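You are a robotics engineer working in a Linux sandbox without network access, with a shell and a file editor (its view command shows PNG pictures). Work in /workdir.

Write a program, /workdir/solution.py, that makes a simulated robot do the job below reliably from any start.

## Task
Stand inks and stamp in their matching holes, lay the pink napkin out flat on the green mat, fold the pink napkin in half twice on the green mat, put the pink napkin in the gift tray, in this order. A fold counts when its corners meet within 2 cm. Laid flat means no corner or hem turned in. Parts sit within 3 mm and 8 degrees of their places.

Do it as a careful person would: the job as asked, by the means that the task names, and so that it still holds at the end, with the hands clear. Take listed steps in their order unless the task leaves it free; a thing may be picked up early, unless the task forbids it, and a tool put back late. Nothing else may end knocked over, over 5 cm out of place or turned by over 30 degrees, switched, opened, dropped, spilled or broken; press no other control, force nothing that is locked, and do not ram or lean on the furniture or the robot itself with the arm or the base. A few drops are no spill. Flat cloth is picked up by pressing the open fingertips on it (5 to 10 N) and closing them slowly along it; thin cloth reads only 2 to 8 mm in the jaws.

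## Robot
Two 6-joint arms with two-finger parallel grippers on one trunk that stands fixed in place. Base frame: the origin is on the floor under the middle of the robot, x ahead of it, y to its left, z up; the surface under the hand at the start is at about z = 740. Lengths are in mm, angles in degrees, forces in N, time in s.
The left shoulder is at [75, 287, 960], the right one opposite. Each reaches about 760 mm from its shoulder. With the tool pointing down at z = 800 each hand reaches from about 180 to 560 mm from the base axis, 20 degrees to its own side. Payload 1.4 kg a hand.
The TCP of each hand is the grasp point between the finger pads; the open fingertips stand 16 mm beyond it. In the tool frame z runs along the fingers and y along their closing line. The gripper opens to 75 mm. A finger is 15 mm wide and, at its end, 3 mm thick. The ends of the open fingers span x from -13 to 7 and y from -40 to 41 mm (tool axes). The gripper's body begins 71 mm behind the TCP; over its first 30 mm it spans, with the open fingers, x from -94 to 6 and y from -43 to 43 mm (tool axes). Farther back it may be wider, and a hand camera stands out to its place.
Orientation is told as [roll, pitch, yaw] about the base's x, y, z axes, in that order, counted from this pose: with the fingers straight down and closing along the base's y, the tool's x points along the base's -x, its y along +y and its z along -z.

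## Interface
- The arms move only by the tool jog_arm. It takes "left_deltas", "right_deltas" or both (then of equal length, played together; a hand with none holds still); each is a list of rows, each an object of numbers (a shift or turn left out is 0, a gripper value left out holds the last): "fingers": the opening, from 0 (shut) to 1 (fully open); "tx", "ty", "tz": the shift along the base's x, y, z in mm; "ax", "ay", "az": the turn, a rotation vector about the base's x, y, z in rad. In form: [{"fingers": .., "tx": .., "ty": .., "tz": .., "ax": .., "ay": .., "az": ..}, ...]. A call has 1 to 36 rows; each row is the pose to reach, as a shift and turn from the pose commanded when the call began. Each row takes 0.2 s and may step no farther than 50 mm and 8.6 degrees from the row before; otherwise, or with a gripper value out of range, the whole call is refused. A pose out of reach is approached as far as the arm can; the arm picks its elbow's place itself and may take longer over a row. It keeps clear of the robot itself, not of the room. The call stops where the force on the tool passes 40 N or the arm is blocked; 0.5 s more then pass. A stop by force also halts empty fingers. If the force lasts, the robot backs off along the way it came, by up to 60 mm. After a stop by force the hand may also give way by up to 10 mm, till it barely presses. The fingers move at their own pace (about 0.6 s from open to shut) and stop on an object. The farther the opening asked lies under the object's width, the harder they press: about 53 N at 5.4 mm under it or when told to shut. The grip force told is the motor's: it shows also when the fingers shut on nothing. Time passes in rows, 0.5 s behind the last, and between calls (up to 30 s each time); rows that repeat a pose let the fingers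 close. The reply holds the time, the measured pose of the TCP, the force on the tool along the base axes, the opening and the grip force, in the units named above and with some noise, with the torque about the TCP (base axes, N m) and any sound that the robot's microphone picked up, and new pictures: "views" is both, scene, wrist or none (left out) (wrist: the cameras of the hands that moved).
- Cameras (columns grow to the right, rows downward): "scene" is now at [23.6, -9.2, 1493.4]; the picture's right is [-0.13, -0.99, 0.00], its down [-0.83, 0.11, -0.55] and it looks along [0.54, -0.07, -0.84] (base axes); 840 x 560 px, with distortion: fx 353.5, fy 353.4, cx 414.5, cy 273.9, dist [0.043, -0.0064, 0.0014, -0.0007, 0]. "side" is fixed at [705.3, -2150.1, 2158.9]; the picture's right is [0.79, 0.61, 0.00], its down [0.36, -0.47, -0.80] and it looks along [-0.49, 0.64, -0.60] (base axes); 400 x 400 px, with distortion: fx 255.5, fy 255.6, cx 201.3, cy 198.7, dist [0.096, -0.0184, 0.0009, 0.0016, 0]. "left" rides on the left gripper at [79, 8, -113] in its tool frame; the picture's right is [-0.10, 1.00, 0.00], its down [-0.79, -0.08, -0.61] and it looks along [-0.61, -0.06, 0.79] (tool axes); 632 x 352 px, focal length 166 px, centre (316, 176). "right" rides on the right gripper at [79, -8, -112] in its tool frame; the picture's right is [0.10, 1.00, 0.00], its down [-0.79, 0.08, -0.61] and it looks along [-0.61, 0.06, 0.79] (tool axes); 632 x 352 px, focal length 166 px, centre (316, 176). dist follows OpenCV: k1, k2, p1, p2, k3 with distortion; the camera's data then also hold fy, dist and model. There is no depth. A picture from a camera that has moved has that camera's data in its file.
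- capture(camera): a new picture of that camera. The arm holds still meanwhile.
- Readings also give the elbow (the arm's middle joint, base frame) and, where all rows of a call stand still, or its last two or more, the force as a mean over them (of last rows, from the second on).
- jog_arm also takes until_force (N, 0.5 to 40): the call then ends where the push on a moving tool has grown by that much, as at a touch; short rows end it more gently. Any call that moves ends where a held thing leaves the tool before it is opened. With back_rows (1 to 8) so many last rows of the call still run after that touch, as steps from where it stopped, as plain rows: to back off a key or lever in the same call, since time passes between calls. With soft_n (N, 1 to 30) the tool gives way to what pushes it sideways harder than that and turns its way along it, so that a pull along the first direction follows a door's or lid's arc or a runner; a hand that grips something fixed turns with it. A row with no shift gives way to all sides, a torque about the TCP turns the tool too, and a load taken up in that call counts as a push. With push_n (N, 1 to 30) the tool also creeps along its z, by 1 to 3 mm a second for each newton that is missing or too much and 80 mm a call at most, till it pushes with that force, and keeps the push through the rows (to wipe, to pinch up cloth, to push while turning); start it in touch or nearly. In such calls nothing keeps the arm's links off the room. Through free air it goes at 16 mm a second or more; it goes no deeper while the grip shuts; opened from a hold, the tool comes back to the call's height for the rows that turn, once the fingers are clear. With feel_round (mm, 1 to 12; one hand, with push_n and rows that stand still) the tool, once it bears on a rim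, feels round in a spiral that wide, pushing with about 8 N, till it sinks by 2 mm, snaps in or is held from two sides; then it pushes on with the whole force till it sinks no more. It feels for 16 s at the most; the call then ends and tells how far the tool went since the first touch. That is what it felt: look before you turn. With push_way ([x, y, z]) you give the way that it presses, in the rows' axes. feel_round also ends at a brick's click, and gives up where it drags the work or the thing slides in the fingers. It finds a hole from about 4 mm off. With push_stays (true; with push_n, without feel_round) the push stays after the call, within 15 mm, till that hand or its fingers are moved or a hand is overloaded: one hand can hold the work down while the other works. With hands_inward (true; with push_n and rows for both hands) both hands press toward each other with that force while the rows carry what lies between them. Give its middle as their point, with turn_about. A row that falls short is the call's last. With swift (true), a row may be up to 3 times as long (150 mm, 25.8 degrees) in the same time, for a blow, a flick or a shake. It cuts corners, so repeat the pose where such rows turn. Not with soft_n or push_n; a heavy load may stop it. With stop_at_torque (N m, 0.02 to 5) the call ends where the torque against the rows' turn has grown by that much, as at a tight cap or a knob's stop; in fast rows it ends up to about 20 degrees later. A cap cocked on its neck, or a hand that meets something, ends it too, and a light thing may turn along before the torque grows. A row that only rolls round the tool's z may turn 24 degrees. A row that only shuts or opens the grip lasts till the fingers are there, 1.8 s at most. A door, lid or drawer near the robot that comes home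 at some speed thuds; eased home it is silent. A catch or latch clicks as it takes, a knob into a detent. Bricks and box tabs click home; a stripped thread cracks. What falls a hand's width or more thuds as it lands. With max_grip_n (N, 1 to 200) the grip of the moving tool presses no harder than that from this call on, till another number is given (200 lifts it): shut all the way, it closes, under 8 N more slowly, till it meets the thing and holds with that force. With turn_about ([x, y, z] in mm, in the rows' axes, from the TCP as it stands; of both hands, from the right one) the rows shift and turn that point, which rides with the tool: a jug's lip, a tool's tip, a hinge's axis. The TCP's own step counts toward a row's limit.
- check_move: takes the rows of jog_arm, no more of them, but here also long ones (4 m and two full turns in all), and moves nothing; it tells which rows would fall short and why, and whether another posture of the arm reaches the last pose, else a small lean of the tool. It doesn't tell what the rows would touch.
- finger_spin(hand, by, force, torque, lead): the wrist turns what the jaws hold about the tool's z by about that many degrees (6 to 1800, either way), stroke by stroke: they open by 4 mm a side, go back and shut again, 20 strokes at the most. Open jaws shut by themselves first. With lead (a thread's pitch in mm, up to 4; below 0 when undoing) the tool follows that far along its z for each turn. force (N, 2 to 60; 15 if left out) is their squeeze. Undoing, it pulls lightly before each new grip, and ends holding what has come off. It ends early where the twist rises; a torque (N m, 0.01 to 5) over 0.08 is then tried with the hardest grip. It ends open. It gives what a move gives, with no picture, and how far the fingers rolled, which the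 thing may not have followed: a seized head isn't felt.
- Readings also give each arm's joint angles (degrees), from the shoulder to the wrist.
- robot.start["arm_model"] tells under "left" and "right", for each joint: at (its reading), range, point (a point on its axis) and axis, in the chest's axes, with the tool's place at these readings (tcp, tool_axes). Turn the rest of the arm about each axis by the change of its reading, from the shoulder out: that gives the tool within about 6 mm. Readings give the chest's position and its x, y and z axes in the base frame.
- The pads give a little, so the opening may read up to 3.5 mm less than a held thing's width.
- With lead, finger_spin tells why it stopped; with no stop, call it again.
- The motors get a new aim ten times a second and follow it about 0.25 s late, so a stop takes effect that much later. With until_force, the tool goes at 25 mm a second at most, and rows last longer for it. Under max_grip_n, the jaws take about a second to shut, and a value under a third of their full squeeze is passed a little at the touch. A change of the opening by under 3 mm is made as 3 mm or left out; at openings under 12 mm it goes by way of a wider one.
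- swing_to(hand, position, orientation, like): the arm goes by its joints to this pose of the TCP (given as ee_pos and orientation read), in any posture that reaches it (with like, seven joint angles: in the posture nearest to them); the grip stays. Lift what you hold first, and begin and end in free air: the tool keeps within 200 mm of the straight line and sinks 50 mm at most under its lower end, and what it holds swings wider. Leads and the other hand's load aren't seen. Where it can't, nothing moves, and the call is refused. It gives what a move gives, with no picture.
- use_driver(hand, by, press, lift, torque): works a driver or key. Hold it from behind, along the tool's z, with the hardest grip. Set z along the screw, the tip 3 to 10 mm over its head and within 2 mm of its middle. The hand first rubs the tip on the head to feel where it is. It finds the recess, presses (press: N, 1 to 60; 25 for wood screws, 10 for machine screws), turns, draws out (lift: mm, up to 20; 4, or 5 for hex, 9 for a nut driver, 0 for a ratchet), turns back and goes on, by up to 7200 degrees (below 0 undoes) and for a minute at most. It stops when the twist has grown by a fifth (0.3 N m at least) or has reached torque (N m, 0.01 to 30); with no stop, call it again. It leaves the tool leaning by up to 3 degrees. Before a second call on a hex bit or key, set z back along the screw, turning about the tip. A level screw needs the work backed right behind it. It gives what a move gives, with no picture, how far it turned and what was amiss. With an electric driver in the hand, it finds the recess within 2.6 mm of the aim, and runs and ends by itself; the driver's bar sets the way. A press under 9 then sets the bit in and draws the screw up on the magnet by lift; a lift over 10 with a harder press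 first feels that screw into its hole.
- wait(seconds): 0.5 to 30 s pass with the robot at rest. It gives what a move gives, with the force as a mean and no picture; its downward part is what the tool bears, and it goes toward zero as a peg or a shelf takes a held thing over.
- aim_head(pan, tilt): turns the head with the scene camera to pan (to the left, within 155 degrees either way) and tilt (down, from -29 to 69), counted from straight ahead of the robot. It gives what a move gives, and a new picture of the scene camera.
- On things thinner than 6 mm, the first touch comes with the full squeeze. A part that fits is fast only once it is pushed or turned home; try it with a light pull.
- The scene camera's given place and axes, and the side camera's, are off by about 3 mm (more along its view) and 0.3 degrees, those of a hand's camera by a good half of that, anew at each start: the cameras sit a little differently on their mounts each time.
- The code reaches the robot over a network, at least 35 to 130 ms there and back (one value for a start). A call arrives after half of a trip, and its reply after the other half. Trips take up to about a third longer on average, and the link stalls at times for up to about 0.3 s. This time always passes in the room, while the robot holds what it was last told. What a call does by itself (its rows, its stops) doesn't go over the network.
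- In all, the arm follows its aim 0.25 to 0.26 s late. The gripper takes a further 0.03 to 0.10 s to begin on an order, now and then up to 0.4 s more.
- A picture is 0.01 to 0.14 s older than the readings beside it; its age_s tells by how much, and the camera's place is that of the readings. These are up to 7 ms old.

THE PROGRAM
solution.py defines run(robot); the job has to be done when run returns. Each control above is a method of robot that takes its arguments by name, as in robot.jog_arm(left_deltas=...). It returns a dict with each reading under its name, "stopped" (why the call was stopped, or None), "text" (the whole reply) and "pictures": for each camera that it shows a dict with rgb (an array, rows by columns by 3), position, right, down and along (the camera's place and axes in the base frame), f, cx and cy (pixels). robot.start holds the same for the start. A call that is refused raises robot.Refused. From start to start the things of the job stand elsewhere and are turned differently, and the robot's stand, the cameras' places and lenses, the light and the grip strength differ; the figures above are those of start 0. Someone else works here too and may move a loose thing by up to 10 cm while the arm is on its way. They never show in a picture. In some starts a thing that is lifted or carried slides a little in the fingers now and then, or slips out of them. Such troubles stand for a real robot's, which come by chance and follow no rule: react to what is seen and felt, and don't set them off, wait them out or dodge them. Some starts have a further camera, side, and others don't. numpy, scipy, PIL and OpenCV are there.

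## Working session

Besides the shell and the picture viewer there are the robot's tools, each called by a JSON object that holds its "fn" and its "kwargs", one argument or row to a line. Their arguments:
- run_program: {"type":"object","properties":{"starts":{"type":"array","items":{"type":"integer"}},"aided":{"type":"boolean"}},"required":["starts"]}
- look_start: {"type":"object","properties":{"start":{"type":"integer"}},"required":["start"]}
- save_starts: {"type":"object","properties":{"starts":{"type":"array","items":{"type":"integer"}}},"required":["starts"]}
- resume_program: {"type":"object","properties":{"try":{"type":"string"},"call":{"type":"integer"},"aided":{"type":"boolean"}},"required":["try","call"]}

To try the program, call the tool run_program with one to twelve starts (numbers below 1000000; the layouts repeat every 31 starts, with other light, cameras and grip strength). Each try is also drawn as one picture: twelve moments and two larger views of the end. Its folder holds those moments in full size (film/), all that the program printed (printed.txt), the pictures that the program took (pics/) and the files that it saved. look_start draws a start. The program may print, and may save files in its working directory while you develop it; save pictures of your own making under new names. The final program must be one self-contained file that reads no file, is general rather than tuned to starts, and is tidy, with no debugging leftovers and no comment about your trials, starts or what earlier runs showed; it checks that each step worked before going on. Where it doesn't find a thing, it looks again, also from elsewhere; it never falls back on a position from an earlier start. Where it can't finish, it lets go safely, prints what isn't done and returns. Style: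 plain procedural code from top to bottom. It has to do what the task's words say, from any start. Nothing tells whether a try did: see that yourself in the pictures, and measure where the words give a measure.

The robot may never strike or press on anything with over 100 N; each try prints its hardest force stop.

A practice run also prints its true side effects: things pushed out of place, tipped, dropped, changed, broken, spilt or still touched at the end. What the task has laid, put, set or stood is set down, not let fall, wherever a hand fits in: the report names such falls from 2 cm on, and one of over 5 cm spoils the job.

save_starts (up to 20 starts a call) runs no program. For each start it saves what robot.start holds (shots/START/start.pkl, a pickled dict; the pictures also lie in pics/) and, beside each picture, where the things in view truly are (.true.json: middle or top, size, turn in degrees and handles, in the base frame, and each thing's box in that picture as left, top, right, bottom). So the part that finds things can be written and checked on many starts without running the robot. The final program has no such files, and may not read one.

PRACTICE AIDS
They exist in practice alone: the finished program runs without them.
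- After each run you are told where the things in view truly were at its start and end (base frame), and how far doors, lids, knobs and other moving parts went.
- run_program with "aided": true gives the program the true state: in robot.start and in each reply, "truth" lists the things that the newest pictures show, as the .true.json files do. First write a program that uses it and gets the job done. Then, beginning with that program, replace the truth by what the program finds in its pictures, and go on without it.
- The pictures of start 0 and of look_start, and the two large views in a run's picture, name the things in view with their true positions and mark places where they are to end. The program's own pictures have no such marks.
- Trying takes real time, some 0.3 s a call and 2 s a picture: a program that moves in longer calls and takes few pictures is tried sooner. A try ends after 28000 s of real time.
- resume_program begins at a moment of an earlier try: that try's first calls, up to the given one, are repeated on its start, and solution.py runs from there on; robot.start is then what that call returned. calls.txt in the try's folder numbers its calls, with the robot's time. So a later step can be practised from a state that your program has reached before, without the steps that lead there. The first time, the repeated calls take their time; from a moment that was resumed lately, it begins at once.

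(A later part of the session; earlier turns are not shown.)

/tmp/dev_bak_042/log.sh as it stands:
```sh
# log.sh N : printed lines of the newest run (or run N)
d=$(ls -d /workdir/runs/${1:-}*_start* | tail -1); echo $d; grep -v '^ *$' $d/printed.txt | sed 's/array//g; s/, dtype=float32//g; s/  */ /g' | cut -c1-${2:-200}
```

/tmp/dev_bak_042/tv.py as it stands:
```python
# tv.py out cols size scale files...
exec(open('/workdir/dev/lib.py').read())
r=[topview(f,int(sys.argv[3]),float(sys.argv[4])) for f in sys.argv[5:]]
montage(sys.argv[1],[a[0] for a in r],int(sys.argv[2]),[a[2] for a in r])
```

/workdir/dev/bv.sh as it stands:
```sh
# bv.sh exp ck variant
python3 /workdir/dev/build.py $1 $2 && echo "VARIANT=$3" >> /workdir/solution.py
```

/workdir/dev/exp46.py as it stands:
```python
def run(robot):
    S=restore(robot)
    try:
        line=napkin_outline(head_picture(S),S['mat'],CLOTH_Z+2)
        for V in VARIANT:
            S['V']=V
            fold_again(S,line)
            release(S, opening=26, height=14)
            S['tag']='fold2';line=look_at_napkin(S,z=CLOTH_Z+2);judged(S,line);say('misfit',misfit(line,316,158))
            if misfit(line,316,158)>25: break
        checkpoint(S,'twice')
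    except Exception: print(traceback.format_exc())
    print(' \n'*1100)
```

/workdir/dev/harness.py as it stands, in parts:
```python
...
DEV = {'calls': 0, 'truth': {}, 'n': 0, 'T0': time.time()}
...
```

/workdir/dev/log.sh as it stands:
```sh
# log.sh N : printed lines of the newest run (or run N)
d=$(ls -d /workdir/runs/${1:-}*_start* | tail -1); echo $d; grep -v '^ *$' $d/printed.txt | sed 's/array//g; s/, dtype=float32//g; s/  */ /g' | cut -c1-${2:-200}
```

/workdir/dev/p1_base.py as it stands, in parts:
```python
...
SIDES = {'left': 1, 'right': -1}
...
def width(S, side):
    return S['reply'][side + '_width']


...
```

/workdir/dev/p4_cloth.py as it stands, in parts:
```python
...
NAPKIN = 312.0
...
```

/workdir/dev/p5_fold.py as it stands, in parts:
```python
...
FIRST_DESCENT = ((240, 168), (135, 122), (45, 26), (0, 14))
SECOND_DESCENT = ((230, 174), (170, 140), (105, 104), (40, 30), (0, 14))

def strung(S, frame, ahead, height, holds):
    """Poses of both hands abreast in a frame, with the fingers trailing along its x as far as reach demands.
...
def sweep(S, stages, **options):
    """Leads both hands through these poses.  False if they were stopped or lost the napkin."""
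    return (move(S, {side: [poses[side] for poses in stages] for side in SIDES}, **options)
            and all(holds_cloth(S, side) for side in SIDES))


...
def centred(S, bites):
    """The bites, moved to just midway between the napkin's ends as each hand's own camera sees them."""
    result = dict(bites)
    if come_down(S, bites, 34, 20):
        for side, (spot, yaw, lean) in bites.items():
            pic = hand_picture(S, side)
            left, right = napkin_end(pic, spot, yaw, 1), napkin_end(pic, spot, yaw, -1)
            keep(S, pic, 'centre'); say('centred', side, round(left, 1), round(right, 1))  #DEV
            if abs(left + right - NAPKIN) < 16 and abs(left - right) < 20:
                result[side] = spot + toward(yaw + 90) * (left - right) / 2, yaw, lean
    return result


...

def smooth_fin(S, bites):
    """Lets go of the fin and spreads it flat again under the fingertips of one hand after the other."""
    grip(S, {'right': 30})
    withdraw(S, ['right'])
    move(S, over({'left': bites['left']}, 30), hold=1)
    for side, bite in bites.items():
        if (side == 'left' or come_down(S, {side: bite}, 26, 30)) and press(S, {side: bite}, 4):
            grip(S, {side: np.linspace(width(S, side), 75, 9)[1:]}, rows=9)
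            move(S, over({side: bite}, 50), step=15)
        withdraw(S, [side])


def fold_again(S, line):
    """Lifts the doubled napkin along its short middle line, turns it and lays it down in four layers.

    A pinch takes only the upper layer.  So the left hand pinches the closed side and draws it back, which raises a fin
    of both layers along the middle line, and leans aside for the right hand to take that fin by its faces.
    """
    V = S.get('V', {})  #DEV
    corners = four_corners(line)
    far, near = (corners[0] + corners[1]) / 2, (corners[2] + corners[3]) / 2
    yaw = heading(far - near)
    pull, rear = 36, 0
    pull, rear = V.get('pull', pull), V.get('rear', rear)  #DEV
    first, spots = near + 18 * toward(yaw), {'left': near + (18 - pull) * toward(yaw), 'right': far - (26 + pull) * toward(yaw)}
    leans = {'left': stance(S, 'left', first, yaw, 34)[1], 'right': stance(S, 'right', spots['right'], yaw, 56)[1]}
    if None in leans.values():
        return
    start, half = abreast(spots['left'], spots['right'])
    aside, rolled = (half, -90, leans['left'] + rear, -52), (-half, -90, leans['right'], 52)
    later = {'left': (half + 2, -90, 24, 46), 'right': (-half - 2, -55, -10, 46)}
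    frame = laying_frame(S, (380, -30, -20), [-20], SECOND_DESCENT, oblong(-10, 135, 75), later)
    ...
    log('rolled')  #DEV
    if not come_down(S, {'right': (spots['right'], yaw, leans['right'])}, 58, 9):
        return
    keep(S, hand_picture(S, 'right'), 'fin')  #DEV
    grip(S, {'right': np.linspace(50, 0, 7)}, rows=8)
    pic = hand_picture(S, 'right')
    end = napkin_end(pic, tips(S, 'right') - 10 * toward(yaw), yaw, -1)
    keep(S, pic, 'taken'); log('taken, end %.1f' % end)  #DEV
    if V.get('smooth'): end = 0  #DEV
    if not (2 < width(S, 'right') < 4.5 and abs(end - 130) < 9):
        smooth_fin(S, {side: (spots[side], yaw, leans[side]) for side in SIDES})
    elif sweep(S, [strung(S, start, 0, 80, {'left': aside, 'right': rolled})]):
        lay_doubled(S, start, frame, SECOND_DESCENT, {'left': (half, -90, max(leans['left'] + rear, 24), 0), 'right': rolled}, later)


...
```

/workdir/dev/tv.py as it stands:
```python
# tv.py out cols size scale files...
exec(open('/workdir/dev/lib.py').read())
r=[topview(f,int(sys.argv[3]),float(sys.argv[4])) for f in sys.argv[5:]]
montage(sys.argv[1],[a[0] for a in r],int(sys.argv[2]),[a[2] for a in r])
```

```bash
cd /workdir; sh dev/log.sh; python3 dev/tv.py /tmp/b.png 1 500 0.8 runs/068_start2/p*head_fold2*
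```

```text
/workdir/runs/068_start2
[420 673s r2] fold again {'pull': 36, 'rear': 0} [380. -24.5 -20. ] 55 {'left': 3, 'right': 3} start [[154, 155, -154, -154], [-117, -116, -117, -114]] [1 1 2 8]
[427 683s r9] centred left 164.5 164.6
[435 700s r44] pinch [('l', [358, -71, -1, 3])] [[[2, 0]]] [1.8]
[435 700s r44] pinched [[-2, -1, 6, 8], [16, 13, 19, 21]] [2 1 2 8] [1.8, 25.7]
[437 702s r51] pulled [[-22, -22, 28, 29], [28, 25, 32, 34]] [2 1 2 8] [1.8, 25.7]
[440 707s r64] rolled [[-26, -25, 30, 31], [42, 39, 32, 35]] [2 1 2 8] [1.8, 25.7]
[449 729s r131] taken, end 126.5 [[-45, -28, 32, 39], [28, 38, 31, 32]] [1 1 2 7] [1.8, 3.5]
[453 742s r188] hanging [[264.0, 265.0, 228.0, 221.0], [-91.0, -79.0, -97.0, -91.0]] [62. 43. 46. 64.] [2.0, 3.3]
[459 754s r224] fold2 open 0.26 top 771.0 [[452, -156, 743], [467, -153, 743], [461, -155, 743], [446, -128, 743]] 
[459 754s r224] JUDGE fold2 [15 30 6 28 9 32] rect [157 168] area 157 sides [159 156 161 153] [[112, 125, 120, 97], [-99, -91, -95, -74]] [1 1 1 1]
[459 754s r224] misfit 147.2128448486328
[459 754s r224] checkpoint twice
```

View /tmp/b.png

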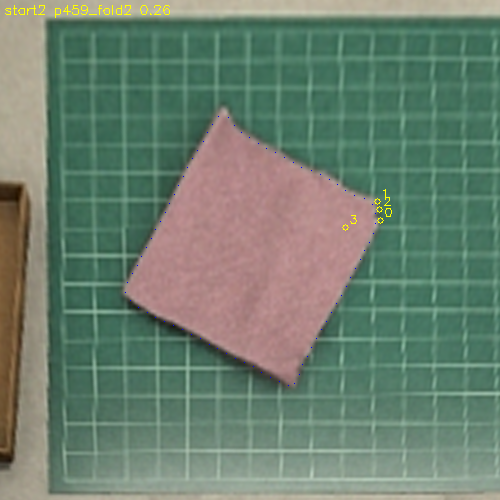

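```bash
cd /workdir; for r in 053_start12 053_start0 053_start1; do echo == $r; grep -E "up run|RESULT|spread |JUDGE" runs/$r/printed.txt | cut -c1-170 | head -60; done
```

```text
== 053_start12
[301 443s r519] RESULT None [146  89 173 201 241 171] edge 138 area 0.299 rough inf
[312 466s r568] up run 490 wider 0 open 0.14 top 1172.0 [[425, 191, 914], [422, 128, 777], [483, 197, 903], [431, 227, 1141]] 
[339 505s r709] up run 355 wider 46 open 0.22 top 1076.0 [[308, 32, 998], [262, 184, 964], [297, -11, 854], [294, -162, 1020]] 
[361 548s r871] up run 355 wider 13 open 0.11 top 1055.0 [[272, -69, 831], [277, 91, 780], [257, 95, 1034], [292, -106, 1022]] 
[376 577s r958] RESULT open [189 210 213 174 252 301] edge 62 area 0.603 rough inf
[376 577s r958] spread 1.0 [310.8  57.4   0. ] 98.5209807760361
[389 608s r1031] up run 388 wider 0 open 0.14 top 1063.0 [[692, -43, 1030], [700, 158, 1022], [736, 221, 815], [751, 5, 774]] 
[395 622s r1075] spread open 0.8 top 760.0 [[285, -39, 748], [288, 201, 745], [583, 207, 743], [588, -23, 745]] 
[395 622s r1075] RESULT spread [303 240 295 230 386 374] edge 76 area 0.826 rough 54.2
[395 622s r1075] spread 1.0 [310.8  57.4   0. ] 95.7239564612382
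[406 644s r1123] up run 388 wider 0 open 0.14 top 1080.0 [[693, -38, 1034], [705, 168, 1040], [724, 206, 839], [738, -4, 823]] 
[412 658s r1161] spread open 0.83 top 763.0 [[294, -55, 745], [287, 198, 750], [578, 219, 743], [589, -5, 748]] 
[412 658s r1161] RESULT spread [299 253 291 224 394 363] edge 71 area 0.848 rough 47.3
[412 658s r1161] spread 1.0 [310.8  57.4   0. ] 104.78723970014796
[424 686s r1217] up run 388 wider 0 open 0.15 top 1081.0 [[690, -48, 1040], [698, 176, 1032], [707, 218, 832], [736, 3, 825]] 
[430 699s r1254] spread open 0.83 top 765.0 [[297, -58, 747], [281, 193, 746], [571, 229, 743], [588, 8, 750]] 
[430 699s r1254] RESULT spread [298 251 292 221 396 358] edge 63 area 0.846 rough 48.1
[430 699s r1254] spread 1.0 [310.8  57.4   0. ] 104.58352392623188
[441 722s r1299] up run 388 wider 0 open 0.15 top 1080.0 [[692, -49, 1038], [703, 166, 1041], [720, 215, 821], [737, 0, 826]] 
[447 735s r1335] spread open 0.84 top 764.0 [[297, -57, 746], [290, 199, 744], [592, 209, 743], [590, -12, 751]] 
[447 735s r1335] RESULT spread [296 256 302 221 397 366] edge 55 area 0.861 rough 43.3
[447 735s r1335] spread 1.0 [310.8  57.4   0. ] 104.8063303668123
[459 758s r1395] up run 388 wider 0 open 0.1 top 1082.0 [[690, -46, 1042], [703, 165, 1039], [708, 181, 799], [737, -31, 827]] 
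[465 772s r1429] spread open 0.84 top 760.0 [[291, -53, 749], [302, 195, 745], [609, 183, 743], [595, -46, 745]] 
[465 772s r1429] RESULT spread [304 248 307 229 396 379] edge 45 area 0.864 rough 42.6
[479 798s r1473] RESULT open [298 247 312 230 396 378] edge 54 area 0.859 rough 43.9
[479 798s r1473] spread 1.0 [310.8  57.4   0. ] 99.46019949565002
[492 824s r1523] up run 388 wider 0 open 0.17 top 1077.0 [[693, -43, 1040], [711, 167, 1039], [712, 212, 819], [742, -34, 822]] 
[498 838s r1551] spread open 0.83 top 758.0 [[292, -54, 745], [295, 201, 747], [584, 221, 743], [594, -9, 746]] 
[498 838s r1551] RESULT spread [305 255 289 230 401 365] edge 63 area 0.847 rough 47.8
[498 838s r1551] spread 1.0 [310.8  57.4   0. ] 104.23033815686759
[510 865s r1611] up run 388 wider 0 open 0.13 top 1081.0 [[687, -45, 1033], [708, 166, 1037], [701, 203, 831], [748, -29, 837]] 
[516 878s r1643] spread open 0.83 top 759.0 [[291, -54, 746], [296, 202, 745], [590, 206, 743], [596, -28, 744]] 
[516 878s r1643] RESULT spread [306 256 294 234 396 378] edge 64 area 0.855 rough 45.2
[516 878s r1643] spread 1.0 [310.8  57.4   0. ] 104.87570149751332
[528 901s r1693] up run 388 wider 0 open 0.16 top 1069.0 [[690, -46, 1031], [701, 169, 1037], [704, 201, 790], [739, -37, 810]] 
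[534 915s r1728] spread open 0.84 top 759.0 [[295, -63, 745], [296, 194, 745], [599, 205, 743], [599, -18, 748]] 
[534 915s r1728] RESULT spread [307 257 303 223 405 369] edge 47 area 0.861 rough 43.3
[534 915s r1728] spread 1.0 [310.8  57.4   0. ] 102.96284864052203
[546 942s r1776] up run 388 wider 0 open 0.13 top 1078.0 [[686, -40, 1025], [707, 161, 1038], [700, 212, 833], [744, -35, 827]] 
[552 956s r1810] spread open 0.84 top 760.0 [[294, -62, 745], [297, 196, 746], [594, 207, 743], [599, -26, 745]] 
[552 956s r1810] RESULT spread [307 258 297 233 402 374] edge 65 area 0.862 rough 43.2
[552 956s r1810] spread 1.0 [310.8  57.4   0. ] 104.53467971472813
[566 983s r1860] up run 388 wider 0 open 0.17 top 1073.0 [[688, -47, 1028], [700, 166, 1038], [711, 214, 813], [756, -21, 813]] 
[572 996s r1887] spread open 0.83 top 762.0 [[288, -53, 747], [299, 207, 746], [599, 212, 743], [589, -12, 751]] 
[572 996s r1887] RESULT spread [303 260 300 224 408 363] edge 84 area 0.850 rough 46.9
[581 1016s r1912] up run 490 wider 0 open 0.12 top 1184.0 [[373, 197, 901], [397, 226, 1146], [374, 217, 937], [462, 184, 851]] 
[597 1048s r1986] up run 490 wider 0 open 0.12 top 1145.0 [[401, 194, 864], [394, 156, 834], [397, 208, 964], [444, 213, 1109]] 
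[627 1096s r2124] up run 355 wider 55 open 0.21 top 1075.0 [[225, 34, 921], [271, 162, 1034], [217, -83, 923], [240, -158, 1056]] 
[653 1142s r2243] up run 355 wider 27 open 0.13 top 1077.0 [[251, 109, 1049], [279, 44, 805], [226, -95, 889], [254, -122, 1043]] 
[668 1170s r2327] RESULT open [230 208 175 148 265 267] edge 105 area 0.552 rough inf
[679 1190s r2373] up run 490 wider 0 open 0.1 top 1176.0 [[448, 269, 786], [383, 119, 914], [404, 209, 1165], [447, 131, 994]] 
[697 1226s r2461] up run 355 wider 12 open 0.09 top 1060.0 [[283, 147, 792], [277, 113, 1013], [286, -116, 1058], [296, -150, 788]] 
[708 1246s r2497] RESULT open [303 211 212 269 358 337] edge 46 area 0.846 rough 48.1
[708 1246s r2497] spread 1.0 [310.8  57.4   0. ] 119.54615555585491
[720 1269s r2528] up run 388 wider 0 open 0.12 top 1066.0 [[680, 182, 1046], [736, 184, 783], [677, -97, 786], [681, -80, 1041]] 
[726 1283s r2553] spread open 0.96 top 754.0 [[284, 201, 754], [586, 210, 744], [596, -98, 743], [292, -105, 750]] 
[726 1283s r2553] RESULT spread [306 302 308 304 432 430] edge 29 area 0.987 rough 7.2
[738 1307s r2579] RESULT pull [301 305 310 310 435 431] edge 28 area 0.997 rough 6.7
[757 1352s r2665] JUDGE fold1 [  5   1 306 307 308 305] rect [160 320] area 221 sides [156 312 156 319] [[135, 136, 134, 135], [154, 152, -154, -153]] [1 6 1 1]
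== 053_start0
[313 461s r550] RESULT None [ 69  98 172 207 256  91] edge 129 area 0.252 rough inf
[324 488s r639] up run 490 wider 0 open 0.09 top 1175.0 [[429, 227, 1119], [445, 233, 928], [427, 161, 834], [489, 257, 951]] 
[337 511s r716] RESULT open [111 105  72 203 177 148] edge 190 area 0.282 rough inf
[347 536s r798] up run 490 wider 0 open 0.12 top 1150.0 [[448, 225, 952], [424, 216, 1038], [432, 237, 935], [527, 160, 857]] 
[363 572s r899] up run 490 wider 0 open 0.12 top 1156.0 [[450, 194, 846], [451, 235, 768], [498, 148, 939], [464, 222, 1123]] 
[386 613s r1042] up run 315 wider 27 open 0.22 top 1071.0 [[332, -1, 865], [286, 67, 931], [381, -46, 922], [331, -180, 1071]] 
[408 651s r1164] up run 315 wider 12 open 0.16 top 1064.0 [[307, 38, 1030], [343, 68, 783], [358, -241, 816], [346, -181, 1054]] 
[419 672s r1219] RESULT open [229 198 314 247 339 356] edge 21 area 0.767 rough inf
[419 672s r1219] spread 1.0 [356.7 -34.4   0. ] 125.92940642562698
[431 695s r1264] up run 388 wider 0 open 0.11 top 1057.0 [[744, 82, 762], [732, 99, 1040], [734, -180, 1019], [752, -203, 794]] 
[437 708s r1286] spread open 0.95 top 753.0 [[650, 104, 743], [344, 111, 747], [333, -189, 750], [632, -205, 743]] 
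[437 708s r1286] RESULT spread [309 306 300 299 431 427] edge 42 area 0.977 rough 8.2
[441 717s r1294] RESULT pull [309 306 300 299 431 427] edge 42 area 0.978 rough 8.1
[453 741s r1332] RESULT pull [314 307 302 307 436 433] edge 32 area 0.997 rough 8.2
[465 761s r1360] RESULT pull [310 309 313 310 438 440] edge 17 area 1.005 rough 6.2
[484 806s r1462] JUDGE fold1 [  7   4 312 309 313 308] rect [159 319] area 221 sides [153 312 156 318] [[134, 141, 132, 132], [152, 151, -161, -157]] [1 1 2 4]
[524 888s r1690] JUDGE fold2 [259 174  97   9 183 249] rect [173 270] area 181 sides [308 262 123 159] [[95, 173, 100, 99], [-116, 131, 67, -107]] [1 1 1 1]
[525 888s r1691] RESULT fold2 [  9 259  97 174 183 249] edge 176 area 0.342 rough inf
[536 913s r1746] up run 490 wider 0 open 0.11 top 1132.0 [[398, 206, 1029], [498, 201, 836], [424, 224, 806], [392, 206, 965]] 
[552 949s r1834] up run 490 wider 0 open 0.11 top 1139.0 [[457, 176, 741], [409, 201, 898], [442, 197, 1139], [440, 217, 839]] 
[592 1017s r2017] up run 315 wider 39 open 0.15 top 1066.0 [[339, 130, 982], [304, -48, 956], [331, -246, 1038], [283, -90, 831]] 
[613 1059s r2125] up run 315 wider 6 open 0.1 top 1060.0 [[331, 88, 793], [336, -195, 787], [334, -208, 1036], [322, 21, 1045]] 
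[624 1079s r2170] RESULT open [257 299 232 225 391 318] edge 43 area 0.827 rough 54.1
[624 1079s r2170] spread 1.0 [356.7 -34.4   0. ] 118.59401635788937
[638 1107s r2236] up run 388 wider 0 open 0.1 top 1075.0 [[760, 87, 1029], [747, -162, 1054], [769, -175, 798], [779, 98, 824]] 
[644 1121s r2267] spread open 0.94 top 754.0 [[332, 106, 742], [347, -191, 751], [640, -198, 743], [641, 105, 743]] 
[644 1121s r2267] RESULT spread [309 297 293 303 432 417] edge 21 area 0.965 rough 10.9
[656 1144s r2296] RESULT pull [312 294 303 301 435 420] edge 25 area 0.974 rough 8.1
[668 1164s r2319] RESULT pull [313 308 307 302 442 427] edge 17 area 0.998 rough 7.7
[680 1188s r2345] RESULT pull [311 303 308 301 442 422] edge 21 area 0.987 rough 7.4
[680 1188s r2345] spread 1.0 [356.7 -34.4   0. ] 122.5103914684084
[692 1216s r2392] up run 388 wider 0 open 0.1 top 1072.0 [[755, 90, 1031], [753, -170, 1043], [777, -211, 805], [767, 90, 783]] 
[698 1230s r2415] spread open 0.95 top 753.0 [[337, 122, 743], [354, -189, 749], [651, -192, 743], [644, 116, 743]] 
[698 1230s r2415] RESULT spread [307 311 297 308 444 420] edge 29 area 0.985 rough 8.2
[710 1253s r2439] RESULT pull [312 309 299 302 441 422] edge 23 area 0.989 rough 7.7
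[722 1273s r2460] RESULT pull [313 307 305 305 442 427] edge 25 area 1.004 rough 6.6
[741 1318s r2539] JUDGE fold1 [309 307   3   5 311 305] rect [161 317] area 223 sides [159 313 157 317] [[143, 130, 131, 140], [147, -162, -164, 143]] [8 1 4 8]
== 053_start1
[323 461s r545] RESULT None [ 83  91 163 234 250 116] edge 129 area 0.273 rough inf
[334 486s r628] up run 490 wider 0 open 0.09 top 1142.0 [[365, 187, 1130], [340, 175, 964], [326, 133, 823], [390, 255, 945]] 
[347 509s r706] RESULT open [ 55  89 128 152 184 101] edge 331 area 0.241 rough inf
[358 534s r786] up run 490 wider 0 open 0.11 top 1162.0 [[408, 183, 904], [346, 113, 896], [294, 211, 941], [356, 211, 1109]] 
[374 568s r898] up run 490 wider 0 open 0.14 top 1190.0 [[313, 180, 1014], [333, 220, 1099], [359, 201, 865], [408, 213, 826]] 
[391 602s r1025] up run 380 wider 3 open 0.12 top 1063.0 [[304, -160, 866], [291, -78, 1004], [244, 123, 986], [251, 123, 825]] 
[402 623s r1085] RESULT open [311 151 211 208 348 259] edge 60 area 0.583 rough inf
[402 623s r1085] spread 1.0 [270.  -29.2   0. ] 122.43415384891551
[414 650s r1135] up run 388 wider 0 open 0.14 top 1071.0 [[666, -144, 1016], [667, -156, 811], [651, 135, 814], [666, 102, 1035]] 
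[420 663s r1170] spread open 0.93 top 764.0 [[248, -158, 743], [543, -168, 748], [556, 125, 743], [253, 104, 743]] 
[420 663s r1170] RESULT spread [262 295 293 303 418 397] edge 67 area 0.957 rough 16.0
[432 686s r1198] RESULT pull [282 292 307 308 439 400] edge 16 area 0.962 rough 13.8
[444 705s r1229] RESULT pull [296 305 295 303 441 406] edge 49 area 0.973 rough 11.5
[456 727s r1256] RESULT pull [290 302 306 308 442 409] edge 15 area 0.981 rough 10.7
[456 727s r1256] spread -1.0 [589.9  22.8   3.1] 117.76327717157514
[468 751s r1290] up run 338 wider 0 open 0.15 top 1062.0 [[247, -120, 780], [270, -102, 1027], [272, 147, 1039], [230, 164, 788]] 
[474 765s r1321] spread open 0.95 top 756.0 [[302, -136, 743], [604, -135, 756], [612, 171, 743], [308, 169, 745]] 
[474 765s r1321] RESULT spread [305 302 306 304 436 424] edge 15 area 0.981 rough 7.5
[486 785s r1349] RESULT pull [309 312 299 305 439 426] edge 8 area 0.994 rough 6.6
[505 830s r1446] JUDGE fold1 [  4   2 304 305 307 302] rect [157 318] area 220 sides [152 315 156 316] [[131, 130, 137, 137], [-157, -154, 150, 148]] [13 16  2  1]
[544 903s r1631] JUDGE fold2 [183 240   6  53 188 234] rect [166 281] area 182 sides [302 233 160 168] [[146, 113, 109, 171], [86, -94, -99, 133]] [ 6  1  4 13]
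[545 903s r1632] RESULT fold2 [ 53 183   5 239 188 234] edge 125 area 0.344 rough inf
[556 927s r1693] up run 490 wider 0 open 0.11 top 1122.0 [[395, 207, 800], [312, 170, 994], [335, 168, 1005], [392, 208, 805]] 
[572 961s r1784] up run 490 wider 0 open 0.17 top 1129.0 [[379, 211, 866], [351, 98, 744], [334, 181, 831], [374, 188, 1122]] 
[578 974s r1811] RESULT open [256 123  95 278  46 373] edge 118 area 0.483 rough inf
[589 1000s r1859] up run 490 wider 0 open 0.1 top 1179.0 [[346, 211, 824], [342, 231, 1016], [308, 202, 1082], [460, 200, 874]] 
[614 1039s r1962] up run 380 wider 22 open 0.15 top 1060.0 [[256, 105, 841], [213, -102, 916], [261, -130, 970], [291, 144, 1030]] 
[625 1060s r2011] RESULT open [268 310  77 281 272 358] edge 63 area 0.678 rough inf
[625 1060s r2011] spread 1.0 [270.  -29.2   0. ] 126.84905629412987
[637 1088s r2065] up run 388 wider 0 open 0.14 top 1083.0 [[653, 105, 1053], [652, -165, 1052], [629, -199, 840], [688, 61, 802]] 
[643 1101s r2095] spread open 0.95 top 760.0 [[263, 145, 743], [242, -165, 754], [543, -192, 743], [534, 94, 760]] 
[643 1101s r2095] RESULT spread [275 310 302 286 438 390] edge 23 area 0.974 rough 17.3
[655 1124s r2122] RESULT pull [282 307 302 292 438 398] edge 25 area 0.997 rough 15.1
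[667 1143s r2144] RESULT pull [282 311 308 287 439 400] edge 31 area 1.005 rough 13.9
[679 1166s r2170] RESULT pull [283 308 302 291 436 400] edge 29 area 1.000 rough 14.8
[679 1166s r2170] spread 1.0 [270.  -29.2   0. ] 124.39064658272547
[691 1192s r2213] up run 388 wider 0 open 0.11 top 1078.0 [[649, 116, 1040], [662, -157, 1033], [661, -175, 808], [680, 104, 834]] 
[697 1205s r2249] spread open 0.96 top 753.0 [[256, 152, 743], [245, -162, 745], [553, -175, 743], [534, 109, 748]] 
[697 1205s r2249] RESULT spread [281 314 308 284 441 396] edge 22 area 0.992 rough 14.7
[709 1227s r2275] RESULT pull [284 312 309 293 440 405] edge 20 area 1.009 rough 14.6
[720 1246s r2299] RESULT pull [285 314 313 290 442 406] edge 12 area 1.013 rough 13.3
[732 1267s r2324] RESULT pull [285 312 311 292 440 406] edge 16 area 1.010 rough 13.6
[732 1267s r2324] spread 1.0 [270.  -29.2   0. ] 124.69653680527477
[746 1293s r2367] up run 388 wider 0 open 0.11 top 1072.0 [[641, 117, 1037], [661, -153, 1033], [672, -179, 803], [677, 104, 830]] 
[752 1306s r2392] spread open 0.96 top 752.0 [[252, 142, 743], [255, -170, 745], [562, -170, 743], [530, 116, 750]] 
[752 1306s r2392] RESULT spread [279 312 307 287 439 396] edge 15 area 0.983 rough 13.8
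[764 1329s r2425] RESULT pull [284 308 310 294 440 404] edge 12 area 1.003 rough 13.8
[776 1348s r2444] RESULT pull [283 313 312 291 440 406] edge 5 area 1.009 rough 13.5
[788 1370s r2468] RESULT pull [284 308 310 293 437 406] edge 8 area 1.004 rough 14.1
[788 1370s r2468] spread 1.0 [270.  -29.2   0. ] 120.6653581029561
[799 1390s r2492] up run 388 wider 0 open 0.12 top 1072.0 [[648, 99, 1012], [673, -162, 1036], [642, -201, 821], [672, 81, 813]] 
[805 1402s r2512] spread open 0.93 top 758.0 [[254, 120, 743], [263, -169, 743], [553, -186, 743], [533, 104, 747]] 
[805 1402s r2512] RESULT spread [279 289 290 290 427 383] edge 50 area 0.954 rough 15.6
[817 1425s r2536] RESULT pull [281 296 297 292 427 397] edge 43 area 0.981 rough 15.2
[829 1444s r2557] RESULT pull [281 301 310 289 431 403] edge 17 area 0.996 rough 13.7
[841 1466s r2580] RESULT pull [283 300 306 292 430 404] edge 20 area 0.995 rough 14.9
[841 1466s r2580] spread 1.0 [270.  -29.2   0. ] 118.83867604762553
[857 1495s r2628] up run 388 wider 0 open 0.11 top 1068.0 [[664, 95, 1015], [647, -155, 1050], [665, -182, 810], [671, 103, 827]] 
[863 1508s r2653] spread open 0.96 top 754.0 [[256, 131, 743], [255, -183, 751], [552, -190, 743], [534, 100, 747]] 
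[863 1508s r2653] RESULT spread [279 314 297 290 436 397] edge 38 area 0.986 rough 14.7
```

```bash
cd /workdir; cp dev/p5_fold.py dev/old_p5d.py; cp dev/p4_cloth.py dev/old_p4d.py; python3 - <<'E'
import re
s=open('dev/p5_fold.py').read()
s=s.replace("SECOND_DESCENT = ((230, 174), (170, 140), (105, 104), (40, 30), (0, 14))","SECOND_DESCENT = ((245, 170), (235, 144), (115, 108), (40, 32), (0, 14))")
s=s.replace("abs(left + right - NAPKIN) < 16","abs(left + right - NAPKIN - 6) < 22")
a=s.index("def smooth_fin"); b=s.index("def fold_again")
s=s[:a]+s[b:]
s=s.replace("""    pull, rear = 36, 0
""","""    pull, rear = 20, 14
""")
s=s.replace("""    if V.get('smooth'): end = 0  #DEV
    if not (2 < width(S, 'right') < 4.5 and abs(end - 130) < 9):
        smooth_fin(S, {side: (spots[side], yaw, leans[side]) for side in SIDES})
    elif sweep(S, [strung(S, start, 0, 80, {'left': aside, 'right': rolled})]):
""","""    if 2 < width(S, 'right') < 4.5 and abs(end - 130) < 12 and sweep(S, [strung(S, start, 0, 80, {'left': aside, 'right': rolled})]):
""")
open('dev/p5_fold.py','w').write(s)
E
sh dev/bv.sh exp46.py runs/055_start2/ck_once.pkl "[dict()]"
```

```text
resume at call 419
```

{"fn": "resume_program", "kwargs": {
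  "try": "055_start2",
  "call": 419,
  "aided": true
}}

```text
start 2: the program ran to its end; ended at 733 s after 36 calls; force stops 0; side effects: none; picture: runs/069_start2/film.png
truly, at the start (base frame, mm): gift tray middle [388.0, 220.0, 754.0], turned -149.0 degrees; blue ink bottle middle [219.0, -226.0, 769.0], turned 35.0 degrees; red ink bottle middle [311.0, -356.0, 769.0], turned 108.0 degrees; yellow ink bottle middle [404.0, -383.0, 769.0], turned -34.0 degrees; green ink bottle middle [259.0, -396.0, 769.0], turned 0.0 degrees; snowflake stamp middle [424.0, -454.0, 767.0], turned 18.0 degrees; pink napkin middle [561.0, -326.0, 756.0], its own corners [[530.0, -233.0, 744.0], [513.0, -313.0, 741.0], [552.0, -492.0, 741.0], [644.0, -270.0, 741.0]], 32% lying open; green mat top [425.0, -100.0, 742.0], turned -90.0 degrees; gift tray top [405.0, 194.0, 746.0], turned -149.0 degrees
truly, at the end (base frame, mm): gift tray middle [374.0, 270.0, 753.0], turned 176.0 degrees; blue ink bottle middle [462.0, 370.0, 773.0], turned 147.0 degrees; red ink bottle middle [423.0, 372.0, 773.0], turned -148.0 degrees; yellow ink bottle middle [384.0, 375.0, 773.0], turned 74.0 degrees; green ink bottle middle [345.0, 378.0, 773.0], turned 114.0 degrees; snowflake stamp middle [305.0, 381.0, 771.0], turned 142.0 degrees; pink napkin middle [393.0, -71.0, 746.0], its own corners [[468.0, 59.0, 744.0], [470.0, 63.0, 743.0], [470.0, -204.0, 744.0], [464.0, -195.0, 749.0]], 43% lying open; green mat top [425.0, -100.0, 742.0], turned -90.0 degrees; gift tray top [372.0, 239.0, 744.0], turned 176.0 degrees; green album page middle [347.0, -615.0, 755.0], turned -87.0 degrees
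, 59, 744], [470, 63, 743], [470, -204, 744], [464, -195, 749]] 
[455 733s r128] JUDGE fold2 [  4  11 267 254 263 258] rect [168 275] area 205 sides [154 265 156 276] [[108, 110, 110, 104], [129, 133, -134, -125]] [2 1 2 7]
[455 733s r128] misfit 40.248748779296875
[455 733s r128] checkpoint twice
```

```bash
cd /workdir; sh dev/log.sh; python3 dev/tv.py /tmp/b.png 1 500 0.8 runs/069_start2/p*head_fold2*; cat dev/p1_base.py | sed -n 1,400p
```

```text
/workdir/runs/069_start2
[420 673s r2] fold again {} [380. -24.5 -20. ] 55 {'left': 3, 'right': 3} start [[154, 155, -154, -154], [-101, -100, -101, -98]] [1 1 2 8]
[426 682s r8] centred left 163.7 164.5
[436 701s r46] pinch [('l', [358, -72, -1, 3])] [[[-2, 3]], [[4, 0]]] [1.8]
[436 701s r46] pinched [[-3, -2, 6, 10], [18, 16, 16, 19]] [2 1 2 8] [1.8, 25.7]
[438 704s r52] pulled [[-18, -15, 22, 26], [22, 18, 21, 23]] [2 1 2 8] [1.8, 25.7]
[441 708s r66] rolled [[-23, -18, 24, 33], [29, 25, 22, 26]] [2 1 2 8] [1.8, 25.7]
[450 726s r113] taken, end 131.4 [[-22, -18, 24, 33], [30, 26, 22, 26]] [2 1 2 7] [1.8, 8.8]
[455 733s r128] fold2 open 0.43 top 775.0 [[468, 59, 744], [470, 63, 743], [470, -204, 744], [464, -195, 749]] 
[455 733s r128] JUDGE fold2 [ 4 11 267 254 263 258] rect [168 275] area 205 sides [154 265 156 276] [[108, 110, 110, 104], [129, 133, -134, -125]] [2 1 2 7]
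[455 733s r128] misfit 40.248748779296875
[455 733s r128] checkpoint twice
"""Stands the inks and the stamp in the gift tray, lays the napkin flat, folds it twice and puts it in the tray.

Lengths are in mm and angles in radians unless a name or a comment says degrees.  A pose is (position, rotation
matrix).  S is the dict that holds the robot, its last reply and all that has been measured so far.
"""
import itertools

import cv2
import numpy as np
from scipy.ndimage import gaussian_filter1d, map_coordinates, maximum_filter1d
from scipy.optimize import least_squares
from scipy.spatial.transform import Rotation

# ---------------------------------------------------------------- the arms

SIDES = {'left': 1, 'right': -1}
DOWN = np.diag([-1.0, 1.0, -1.0])
UP = np.array([0.0, 0.0, 1.0])
JOINT_POINTS = np.array([[60, 0, 919], [80, 0, 960], [80, 0, 1224], [325, 0, 1284], [325, 0, 1210], [325, 0, 1210.0]])
JOINT_AXES = np.array([[0, 0, 1], [0, 1, 0], [0, 1, 0], [0, 1, 0], [1, 0, 0], [0, 0, 1.0]])
HOME_TCP = np.array([281, 0, 1043.7])
JOINT_LOW = np.radians([-140, -80, -68, -172, -80, -112])
JOINT_HIGH = np.radians([140, 110, 80, -5, 80, 112])
BACKLASH = np.radians([0.17, 0.05, 0.02, 0.02, 0.12, 0.07])
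STIFFNESS = np.array([80, 80, 80, 10, 10, 10.0])
JOINT_LAG = np.array([0, 0, 0, 0.45, 0.45, 0.45])
TIP = 16.0


def rot(vector):
    return cv2.Rodrigues(np.asarray(vector, float))[0]


def rotvec(R):
    return Rotation.from_matrix(R).as_rotvec()


def unit(v):
    return np.asarray(v, float) / (np.linalg.norm(v, axis=-1, keepdims=True) + 1e-12)


def heading(v):
    return np.degrees(np.arctan2(v[1], v[0]))


def toward(degrees):
    return np.array([np.cos(np.radians(degrees)), np.sin(np.radians(degrees))])


def wrap(degrees, period=360):
    return (degrees + period / 2) % period - period / 2


def at(xy, z):
    return np.array([xy[0], xy[1], z], float)


def grid(*ranges):
    return np.array(list(itertools.product(*ranges)), float)


def tool(yaw=0.0, lean=0.0, roll=0.0):
    """Fingers down, the hand facing yaw, the fingers leaning ahead by lean and to the left by roll (degrees)."""
    yaw, lean, roll = np.radians([yaw, lean, roll])
    return rot([0, 0, yaw]) @ rot([roll, 0, 0]) @ rot([0, -lean, 0]) @ DOWN


def arm_base(side):
    return np.array([60.0, 300.0 * SIDES[side]])


def forward(side, q):
    R, t = np.eye(3), np.array([0.0, 300.0 * SIDES[side], 0.0])
    for point, axis, angle in zip(JOINT_POINTS, JOINT_AXES, q):
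        turn = rot(axis * angle)
        t, R = R @ (point - turn @ point) + t, R @ turn
    return R @ HOME_TCP + t, R @ DOWN


def inverse(side, p, R):
    """Joint angles for a pose; the arm is taken as stretched where the pose is too far."""
    wrist = p + R @ [-44, 0, -166.3] - at(arm_base(side), 960)
    pan = np.arctan2(wrist[1], wrist[0])
    M = rot([0, 0, -pan]) @ R @ DOWN
    pitch, tilt, spin = np.arctan2(M[0, 2], M[2, 2]), -np.arcsin(np.clip(M[1, 2], -1, 1)), np.arctan2(M[1, 0], M[1, 1])
    r, z = np.hypot(wrist[0], wrist[1]) - 20 + 74 * np.sin(pitch), wrist[2] + 74 * np.cos(pitch)
    upper, fore, span = 264.0, np.hypot(245, 60), np.hypot(r, z)
    shoulder = np.arctan2(r, z) - np.arccos(np.clip((upper ** 2 + span ** 2 - fore ** 2) / (2 * upper * span), -1, 1))
    slope = np.arctan2(r - upper * np.sin(shoulder), z - upper * np.cos(shoulder)) - np.arctan2(245, 60)
    return np.array([pan, shoulder, slope - shoulder, pitch - slope, tilt, spin])


def read_pose(reply, side):
    R = Rotation.from_euler('xyz', reply[side + '_orientation'], degrees=True).as_matrix() @ DOWN
    return np.array(reply[side + '_ee_pos'], float), R


def true_pose(side, model, q):
    """Where the tool is at these joint readings; model holds joint offsets (degrees), base shift, camera errors."""
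    p, R = forward(side, q + np.radians(model[:6]))
    return p + model[6:9], R


def joints_for(S, side, p, R):
    model = S['model'][side]
    return inverse(side, p - model[6:9], R) - np.radians(model[:6])


def margin(S, side, p, R):
    """Degrees that the joints have left to their limits at a pose; below 0 it is out of reach."""
    q = joints_for(S, side, p, R)
    return np.degrees(min((q - JOINT_LOW).min(), (JOINT_HIGH - q).min()))


def joints_read(S, side):
    return inverse(side, *read_pose(S['reply'], side))


def joints_now(S, side):
    q = joints_read(S, side)
    return q - BACKLASH * np.tanh((S['command'][side] - q) / 0.003)


def hand(S, side):
    return true_pose(side, S['model'][side], joints_now(S, side))


def friction(q):
    """By how much each joint's command has to lead it before it moves."""
    reach = 264 * np.sin(q[1]) + 130
    return np.radians([0.25, 0.35 + 0.0042 * max(reach, 60), 1.0, 0.7, 0.85, 0.75])


# ---------------------------------------------------------------- moving

class Trouble(Exception):
    """The job cannot be carried on."""


def send(S, plans, fingers=None, **options):
    """Plays rows of commanded joint angles, one list for each side, and keeps track of the command."""
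    count = len(next(iter(plans.values())))
    for first in range(0, count, 36):
        rows = {}
        for side, plan in plans.items():
            p0, R0 = forward(side, S['command'][side])
            rows[side + '_deltas'] = []
            for k in range(first, min(first + 36, count)):
                p, R = forward(side, plan[k])
                row = dict(zip(('tx', 'ty', 'tz', 'ax', 'ay', 'az'), map(float, np.r_[p - p0, rotvec(R @ R0.T)])))
                if fingers and side in fingers:
                    openings = np.atleast_1d(fingers[side])
                    row['fingers'] = float(np.clip(openings[min(k, len(openings) - 1)] / 75, 0, 1))
                rows[side + '_deltas'].append(row)
        if first + 36 < count:
            S['reply'] = S['robot'].jog_arm(**rows, **dict(options, views='none'))
        else:
            S['reply'] = S['robot'].jog_arm(**rows, **dict({'views': 'none'}, **options))
        for side, plan in plans.items():
            S['command'][side] = plan[min(first + 36, count) - 1]
        if S['reply']['stopped']:
            print('stopped:', S['reply']['stopped'])
            for side in plans:
                S['command'][side] = joints_read(S, side)
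                S['aim'][side] = hand(S, side)
            return False
        if 'out of reach' in S['reply']['text']:
            for side in plans:
                start_afresh(S, side)
            return False
    return True


def start_afresh(S, side):
    """Makes the command known again, after the robot has changed it by itself, by swinging to where the hand is."""
    reply = S['reply']
    S['command'][side] = joints_read(S, side)
    try:
        S['reply'] = S['robot'].swing_to(hand=side, position=list(reply[side + '_ee_pos']), like=list(reply[side + '_joint angles']),
                                         orientation=list(reply[side + '_orientation']))
    except S['robot'].Refused as refusal:
        print('refused:', refusal)
    S['aim'][side] = hand(S, side)


def between(a, b, share):
    return a[0] + (b[0] - a[0]) * share, rot(rotvec(b[1] @ a[1].T) * share) @ a[1]


def move(S, paths, step=38.0, turn=6.5, hold=0, fingers=None, **options):
    """Leads the hands through lists of true poses, with the joints' friction allowed for.  False if stopped."""
    paths = {side: [S['aim'][side]] + (path if isinstance(path, list) else [path]) for side, path in paths.items()}
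    poses = {side: [] for side in paths}
    for k in range(len(next(iter(paths.values()))) - 1):
        need = max(max(np.linalg.norm(path[k + 1][0] - path[k][0]) / step,
                       np.degrees(np.linalg.norm(rotvec(path[k + 1][1] @ path[k][1].T))) / turn) for path in paths.values())
        count = max(1, int(np.ceil(need - 1e-6)))
        for side, path in paths.items():
            poses[side] += [between(path[k], path[k + 1], (i + 1) / count) for i in range(count)]
    plans = {}
    for side, path in paths.items():
        last = joints_read(S, side)
        lead = S['command'][side] - last
        plans[side] = []
        angles = [np.clip(joints_for(S, side, *pose), JOINT_LOW, JOINT_HIGH) for pose in poses[side]]
        for q, after in zip(angles, angles[1:] + angles[-1:]):
            limit = friction(q)
            lead = np.clip(lead + np.clip(5 * (q - last), -0.7 * limit, 0.7 * limit), -limit, limit)
            plans[side].append(q + lead + JOINT_LAG * (after - q))
            last = q
        plans[side] += plans[side][-1:] * hold
        S['aim'][side] = path[-1]
    return send(S, in_small_steps(S, plans), fingers, **options)


def in_small_steps(S, plans):
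    """Splits any row that is longer than the robot accepts."""
    def too_long(side, rows):
        poses = [forward(side, q) for q in rows]
        return any(np.linalg.norm(p1 - p0) > 48.5 or np.degrees(np.linalg.norm(rotvec(R1 @ R0.T))) > 8.3
                   for (p0, R0), (p1, R1) in zip(poses, poses[1:]))

    result = {side: [S['command'][side]] for side in plans}
    for k in range(len(next(iter(plans.values())))):
        count = 2
        while any(too_long(side, np.linspace(result[side][-1], plan[k], count)) for side, plan in plans.items()):
            count += 1
        for side, plan in plans.items():
            result[side] += list(np.linspace(result[side][-1], plan[k], count)[1:])
    return {side: rows[1:] for side, rows in result.items()}


def miss(S, side):
    """How far the fingertips are from where they are meant to be."""
    (p, R), (p_aim, R_aim) = hand(S, side), S['aim'][side]
    return p + TIP * R[:, 2] - p_aim - TIP * R_aim[:, 2]


def settle(S, sides, within=1.5, tries=4):
    """Works off what friction has left between the hands and their aims, the slant of the closing line included."""
    for _ in range(tries):
        plans = {}
        for side in sides:
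            slant = np.degrees(hand(S, side)[1][2, 1] - S['aim'][side][1][2, 1])
            if max(np.linalg.norm(miss(S, side)), 4 * abs(slant)) > within:
                goal, q = joints_for(S, side, *S['aim'][side]), joints_read(S, side)
                error = goal - joints_now(S, side)
                way, lead = np.sign(error), S['command'][side] - q
                wanted = q + error + way * np.clip(way * lead, 0.65 * friction(q), friction(q) + np.radians(1.5))
                plans[side] = [np.where(np.abs(error) > np.radians(0.08), wanted, S['command'][side])] * 2
        if not plans or not send(S, in_small_steps(S, plans)):
            break


def tips_at(point, R):
    """The pose that puts the fingertips at a point."""
    return np.asarray(point, float) - TIP * R[:, 2], R


def reaching(S, side, point, yaw=None, lean=10, spare=10, roll=0):
    """Yaw and lean, as near to the wished ones as reach allows, for the fingertips at a point; None if too far."""
    bearing = heading(point[:2] - arm_base(side))
    yaw = bearing if yaw is None else bearing + wrap(yaw - bearing)
    options = [(extra + 45 * share * abs(yaw - bearing) / 30, yaw + share * (bearing - yaw), lean + extra)
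               for share in np.linspace(0, 1, 6) for extra in range(0, 90 - int(lean), 3)]
    for _, turned, leaned in sorted(options):
        if margin(S, side, *tips_at(point, tool(turned, leaned, roll))) > spare:
            return turned, leaned
    return None


def grip(S, openings, rows=3, **options):
    """Moves the fingers to these openings (mm) with the arms at rest."""
    return send(S, {side: [S['command'][side]] * rows for side in openings}, openings, **options)


def width(S, side):
    return S['reply'][side + '_width']


def parked(side):
    return np.array([270.0, 300.0 if side == 'left' else -400.0, 1130.0]), tool(0 if side == 'left' else -25, 35)


def park(S, sides=tuple(SIDES), **options):
    return move(S, {side: parked(side) for side in sides}, step=44, **options)


# ---------------------------------------------------------------- cameras

def camera_axes(pic):
    u, _, v = np.linalg.svd(np.array([pic['right'], pic['down'], pic['along']], float).T)
    return u @ v


def placed(pic, p, R):
    return dict(pic, position=np.asarray(p, float), right=R[:, 0], down=R[:, 1], along=R[:, 2])


def nudged(pic, x):
    return placed(pic, pic['position'] + x[:3], rot(np.radians(x[3:6])) @ camera_axes(pic))


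def project(pic, points):
    c = (np.asarray(points, float) - pic['position']) @ np.array([pic['right'], pic['down'], pic['along']], float).T
    depth = np.maximum(c[..., 2], 1e-3)
    x, y = c[..., 0] / depth, c[..., 1] / depth
    if 'dist' in pic:
        k1, k2, p1, p2, k3 = pic['dist']
        r2 = np.minimum(x * x + y * y, 3.0)
        k = 1 + r2 * (k1 + r2 * (k2 + r2 * k3))
        x, y = x * k + 2 * p1 * x * y + p2 * (r2 + 2 * x * x), y * k + p1 * (r2 + 2 * y * y) + 2 * p2 * x * y
    return np.stack([x * pic['f'] + pic['cx'], y * pic.get('fy', pic['f']) + pic['cy']], -1)


def rays(pic, pixels):
    K = np.array([[pic['f'], 0, pic['cx']], [0, pic.get('fy', pic['f']), pic['cy']], [0, 0, 1]])
    flat = np.asarray(pixels, float).reshape(-1, 1, 2)
    flat = cv2.undistortPoints(flat, K, np.array(pic.get('dist', np.zeros(5)), float)).reshape(-1, 2)
    return np.c_[flat, np.ones(len(flat))] @ camera_axes(pic).T


def on_plane(pic, pixels, z):
    d = rays(pic, pixels)
    return pic['position'] + d * ((z - pic['position'][2]) / np.minimum(d[:, 2], -1e-3))[:, None]


def in_picture(pic, pixels, border=2):
    height, breadth = pic['rgb'].shape[:2]
    return ((pixels >= border) & (pixels <= [breadth - 1 - border, height - 1 - border])).all(-1)


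def sample(image, pixels):
    """The image's values at any array of pixel positions."""
    flat = np.asarray(pixels, float).reshape(-1, 2)
    layers = image[..., None] if image.ndim == 2 else image
    values = np.stack([map_coordinates(layers[..., c], flat.T[::-1], output=np.float32, order=1, mode='nearest')
                       for c in range(layers.shape[2])], -1)
    return values.reshape(np.shape(pixels)[:-1] + image.shape[2:])


def mounted(pic, mount, side, model, q):
    """A hand camera's picture with the place that the arm's model gives it."""
    p, R = true_pose(side, model, q)
    return placed(pic, p + R @ (mount[0] + model[9:12]), R @ rot(np.radians(model[12:15])) @ mount[1])


def hand_picture(S, side):
    """A new picture of a hand's camera, placed where that camera truly is."""
    S['reply'] = S['robot'].jog_arm(**{side + '_deltas': [{}]}, views='wrist')
    pic = S['reply']['pictures'][side]
    p, R = read_pose(S['reply'], side)
    S['mount'][side] = R.T @ (np.array(pic['position'], float) - p), R.T @ camera_axes(pic)
    return dict(mounted(pic, S['mount'][side], side, S['model'][side], joints_now(S, side)), side=side,
                white=S['white'].get(side))


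def head_picture(S):
    pic = S['robot'].capture(camera='scene')['pictures']['scene']
    return nudged(dict(pic, position=np.array(pic['position'], float), white=S['white'].get('head')), S['head error'])


# ---------------------------------------------------------------- the mat, and calibrating on its grid

TABLE_Z = 740.0
MAT_Z = 742.0
MAT_SIZE = np.array([380.0, 420.0])
GRID_SHARE = 0.9434


def to_frame(frame, points):
    """Points in a flat frame (x, y, turn)."""
    c, s = np.cos(frame[2]), np.sin(frame[2])
    return (np.asarray(points, float)[..., :2] - frame[:2]) @ np.array([[c, -s], [s, c]])


def from_frame(frame, points, z):
    c, s = np.cos(frame[2]), np.sin(frame[2])
    xy = np.asarray(points, float) @ np.array([[c, s], [-s, c]]) + frame[:2]
    return np.concatenate([xy, np.broadcast_to(z, xy.shape[:-1])[..., None]], -1)


def smooth(pic, sigma=1.0):
    return cv2.GaussianBlur(pic['rgb'].astype(np.float32), (0, 0), sigma)


def square(size):
    return np.ones((size, size), np.uint8)


def mat_mask(pic):
    red, green, blue = np.moveaxis(smooth(pic), -1, 0)
    mask = (((green - red) / (green + red + 20) > 0.09) & (green > 0.95 * blue)).astype(np.uint8)
    mask = cv2.morphologyEx(cv2.morphologyEx(mask, cv2.MORPH_CLOSE, square(5)), cv2.MORPH_OPEN, square(5))
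    count, labels, stats, _ = cv2.connectedComponentsWithStats(mask)
    if count < 2:
        return mask
    return np.isin(labels, 1 + np.flatnonzero(stats[1:, 4] > 0.1 * stats[1:, 4].max())).astype(np.uint8)
```

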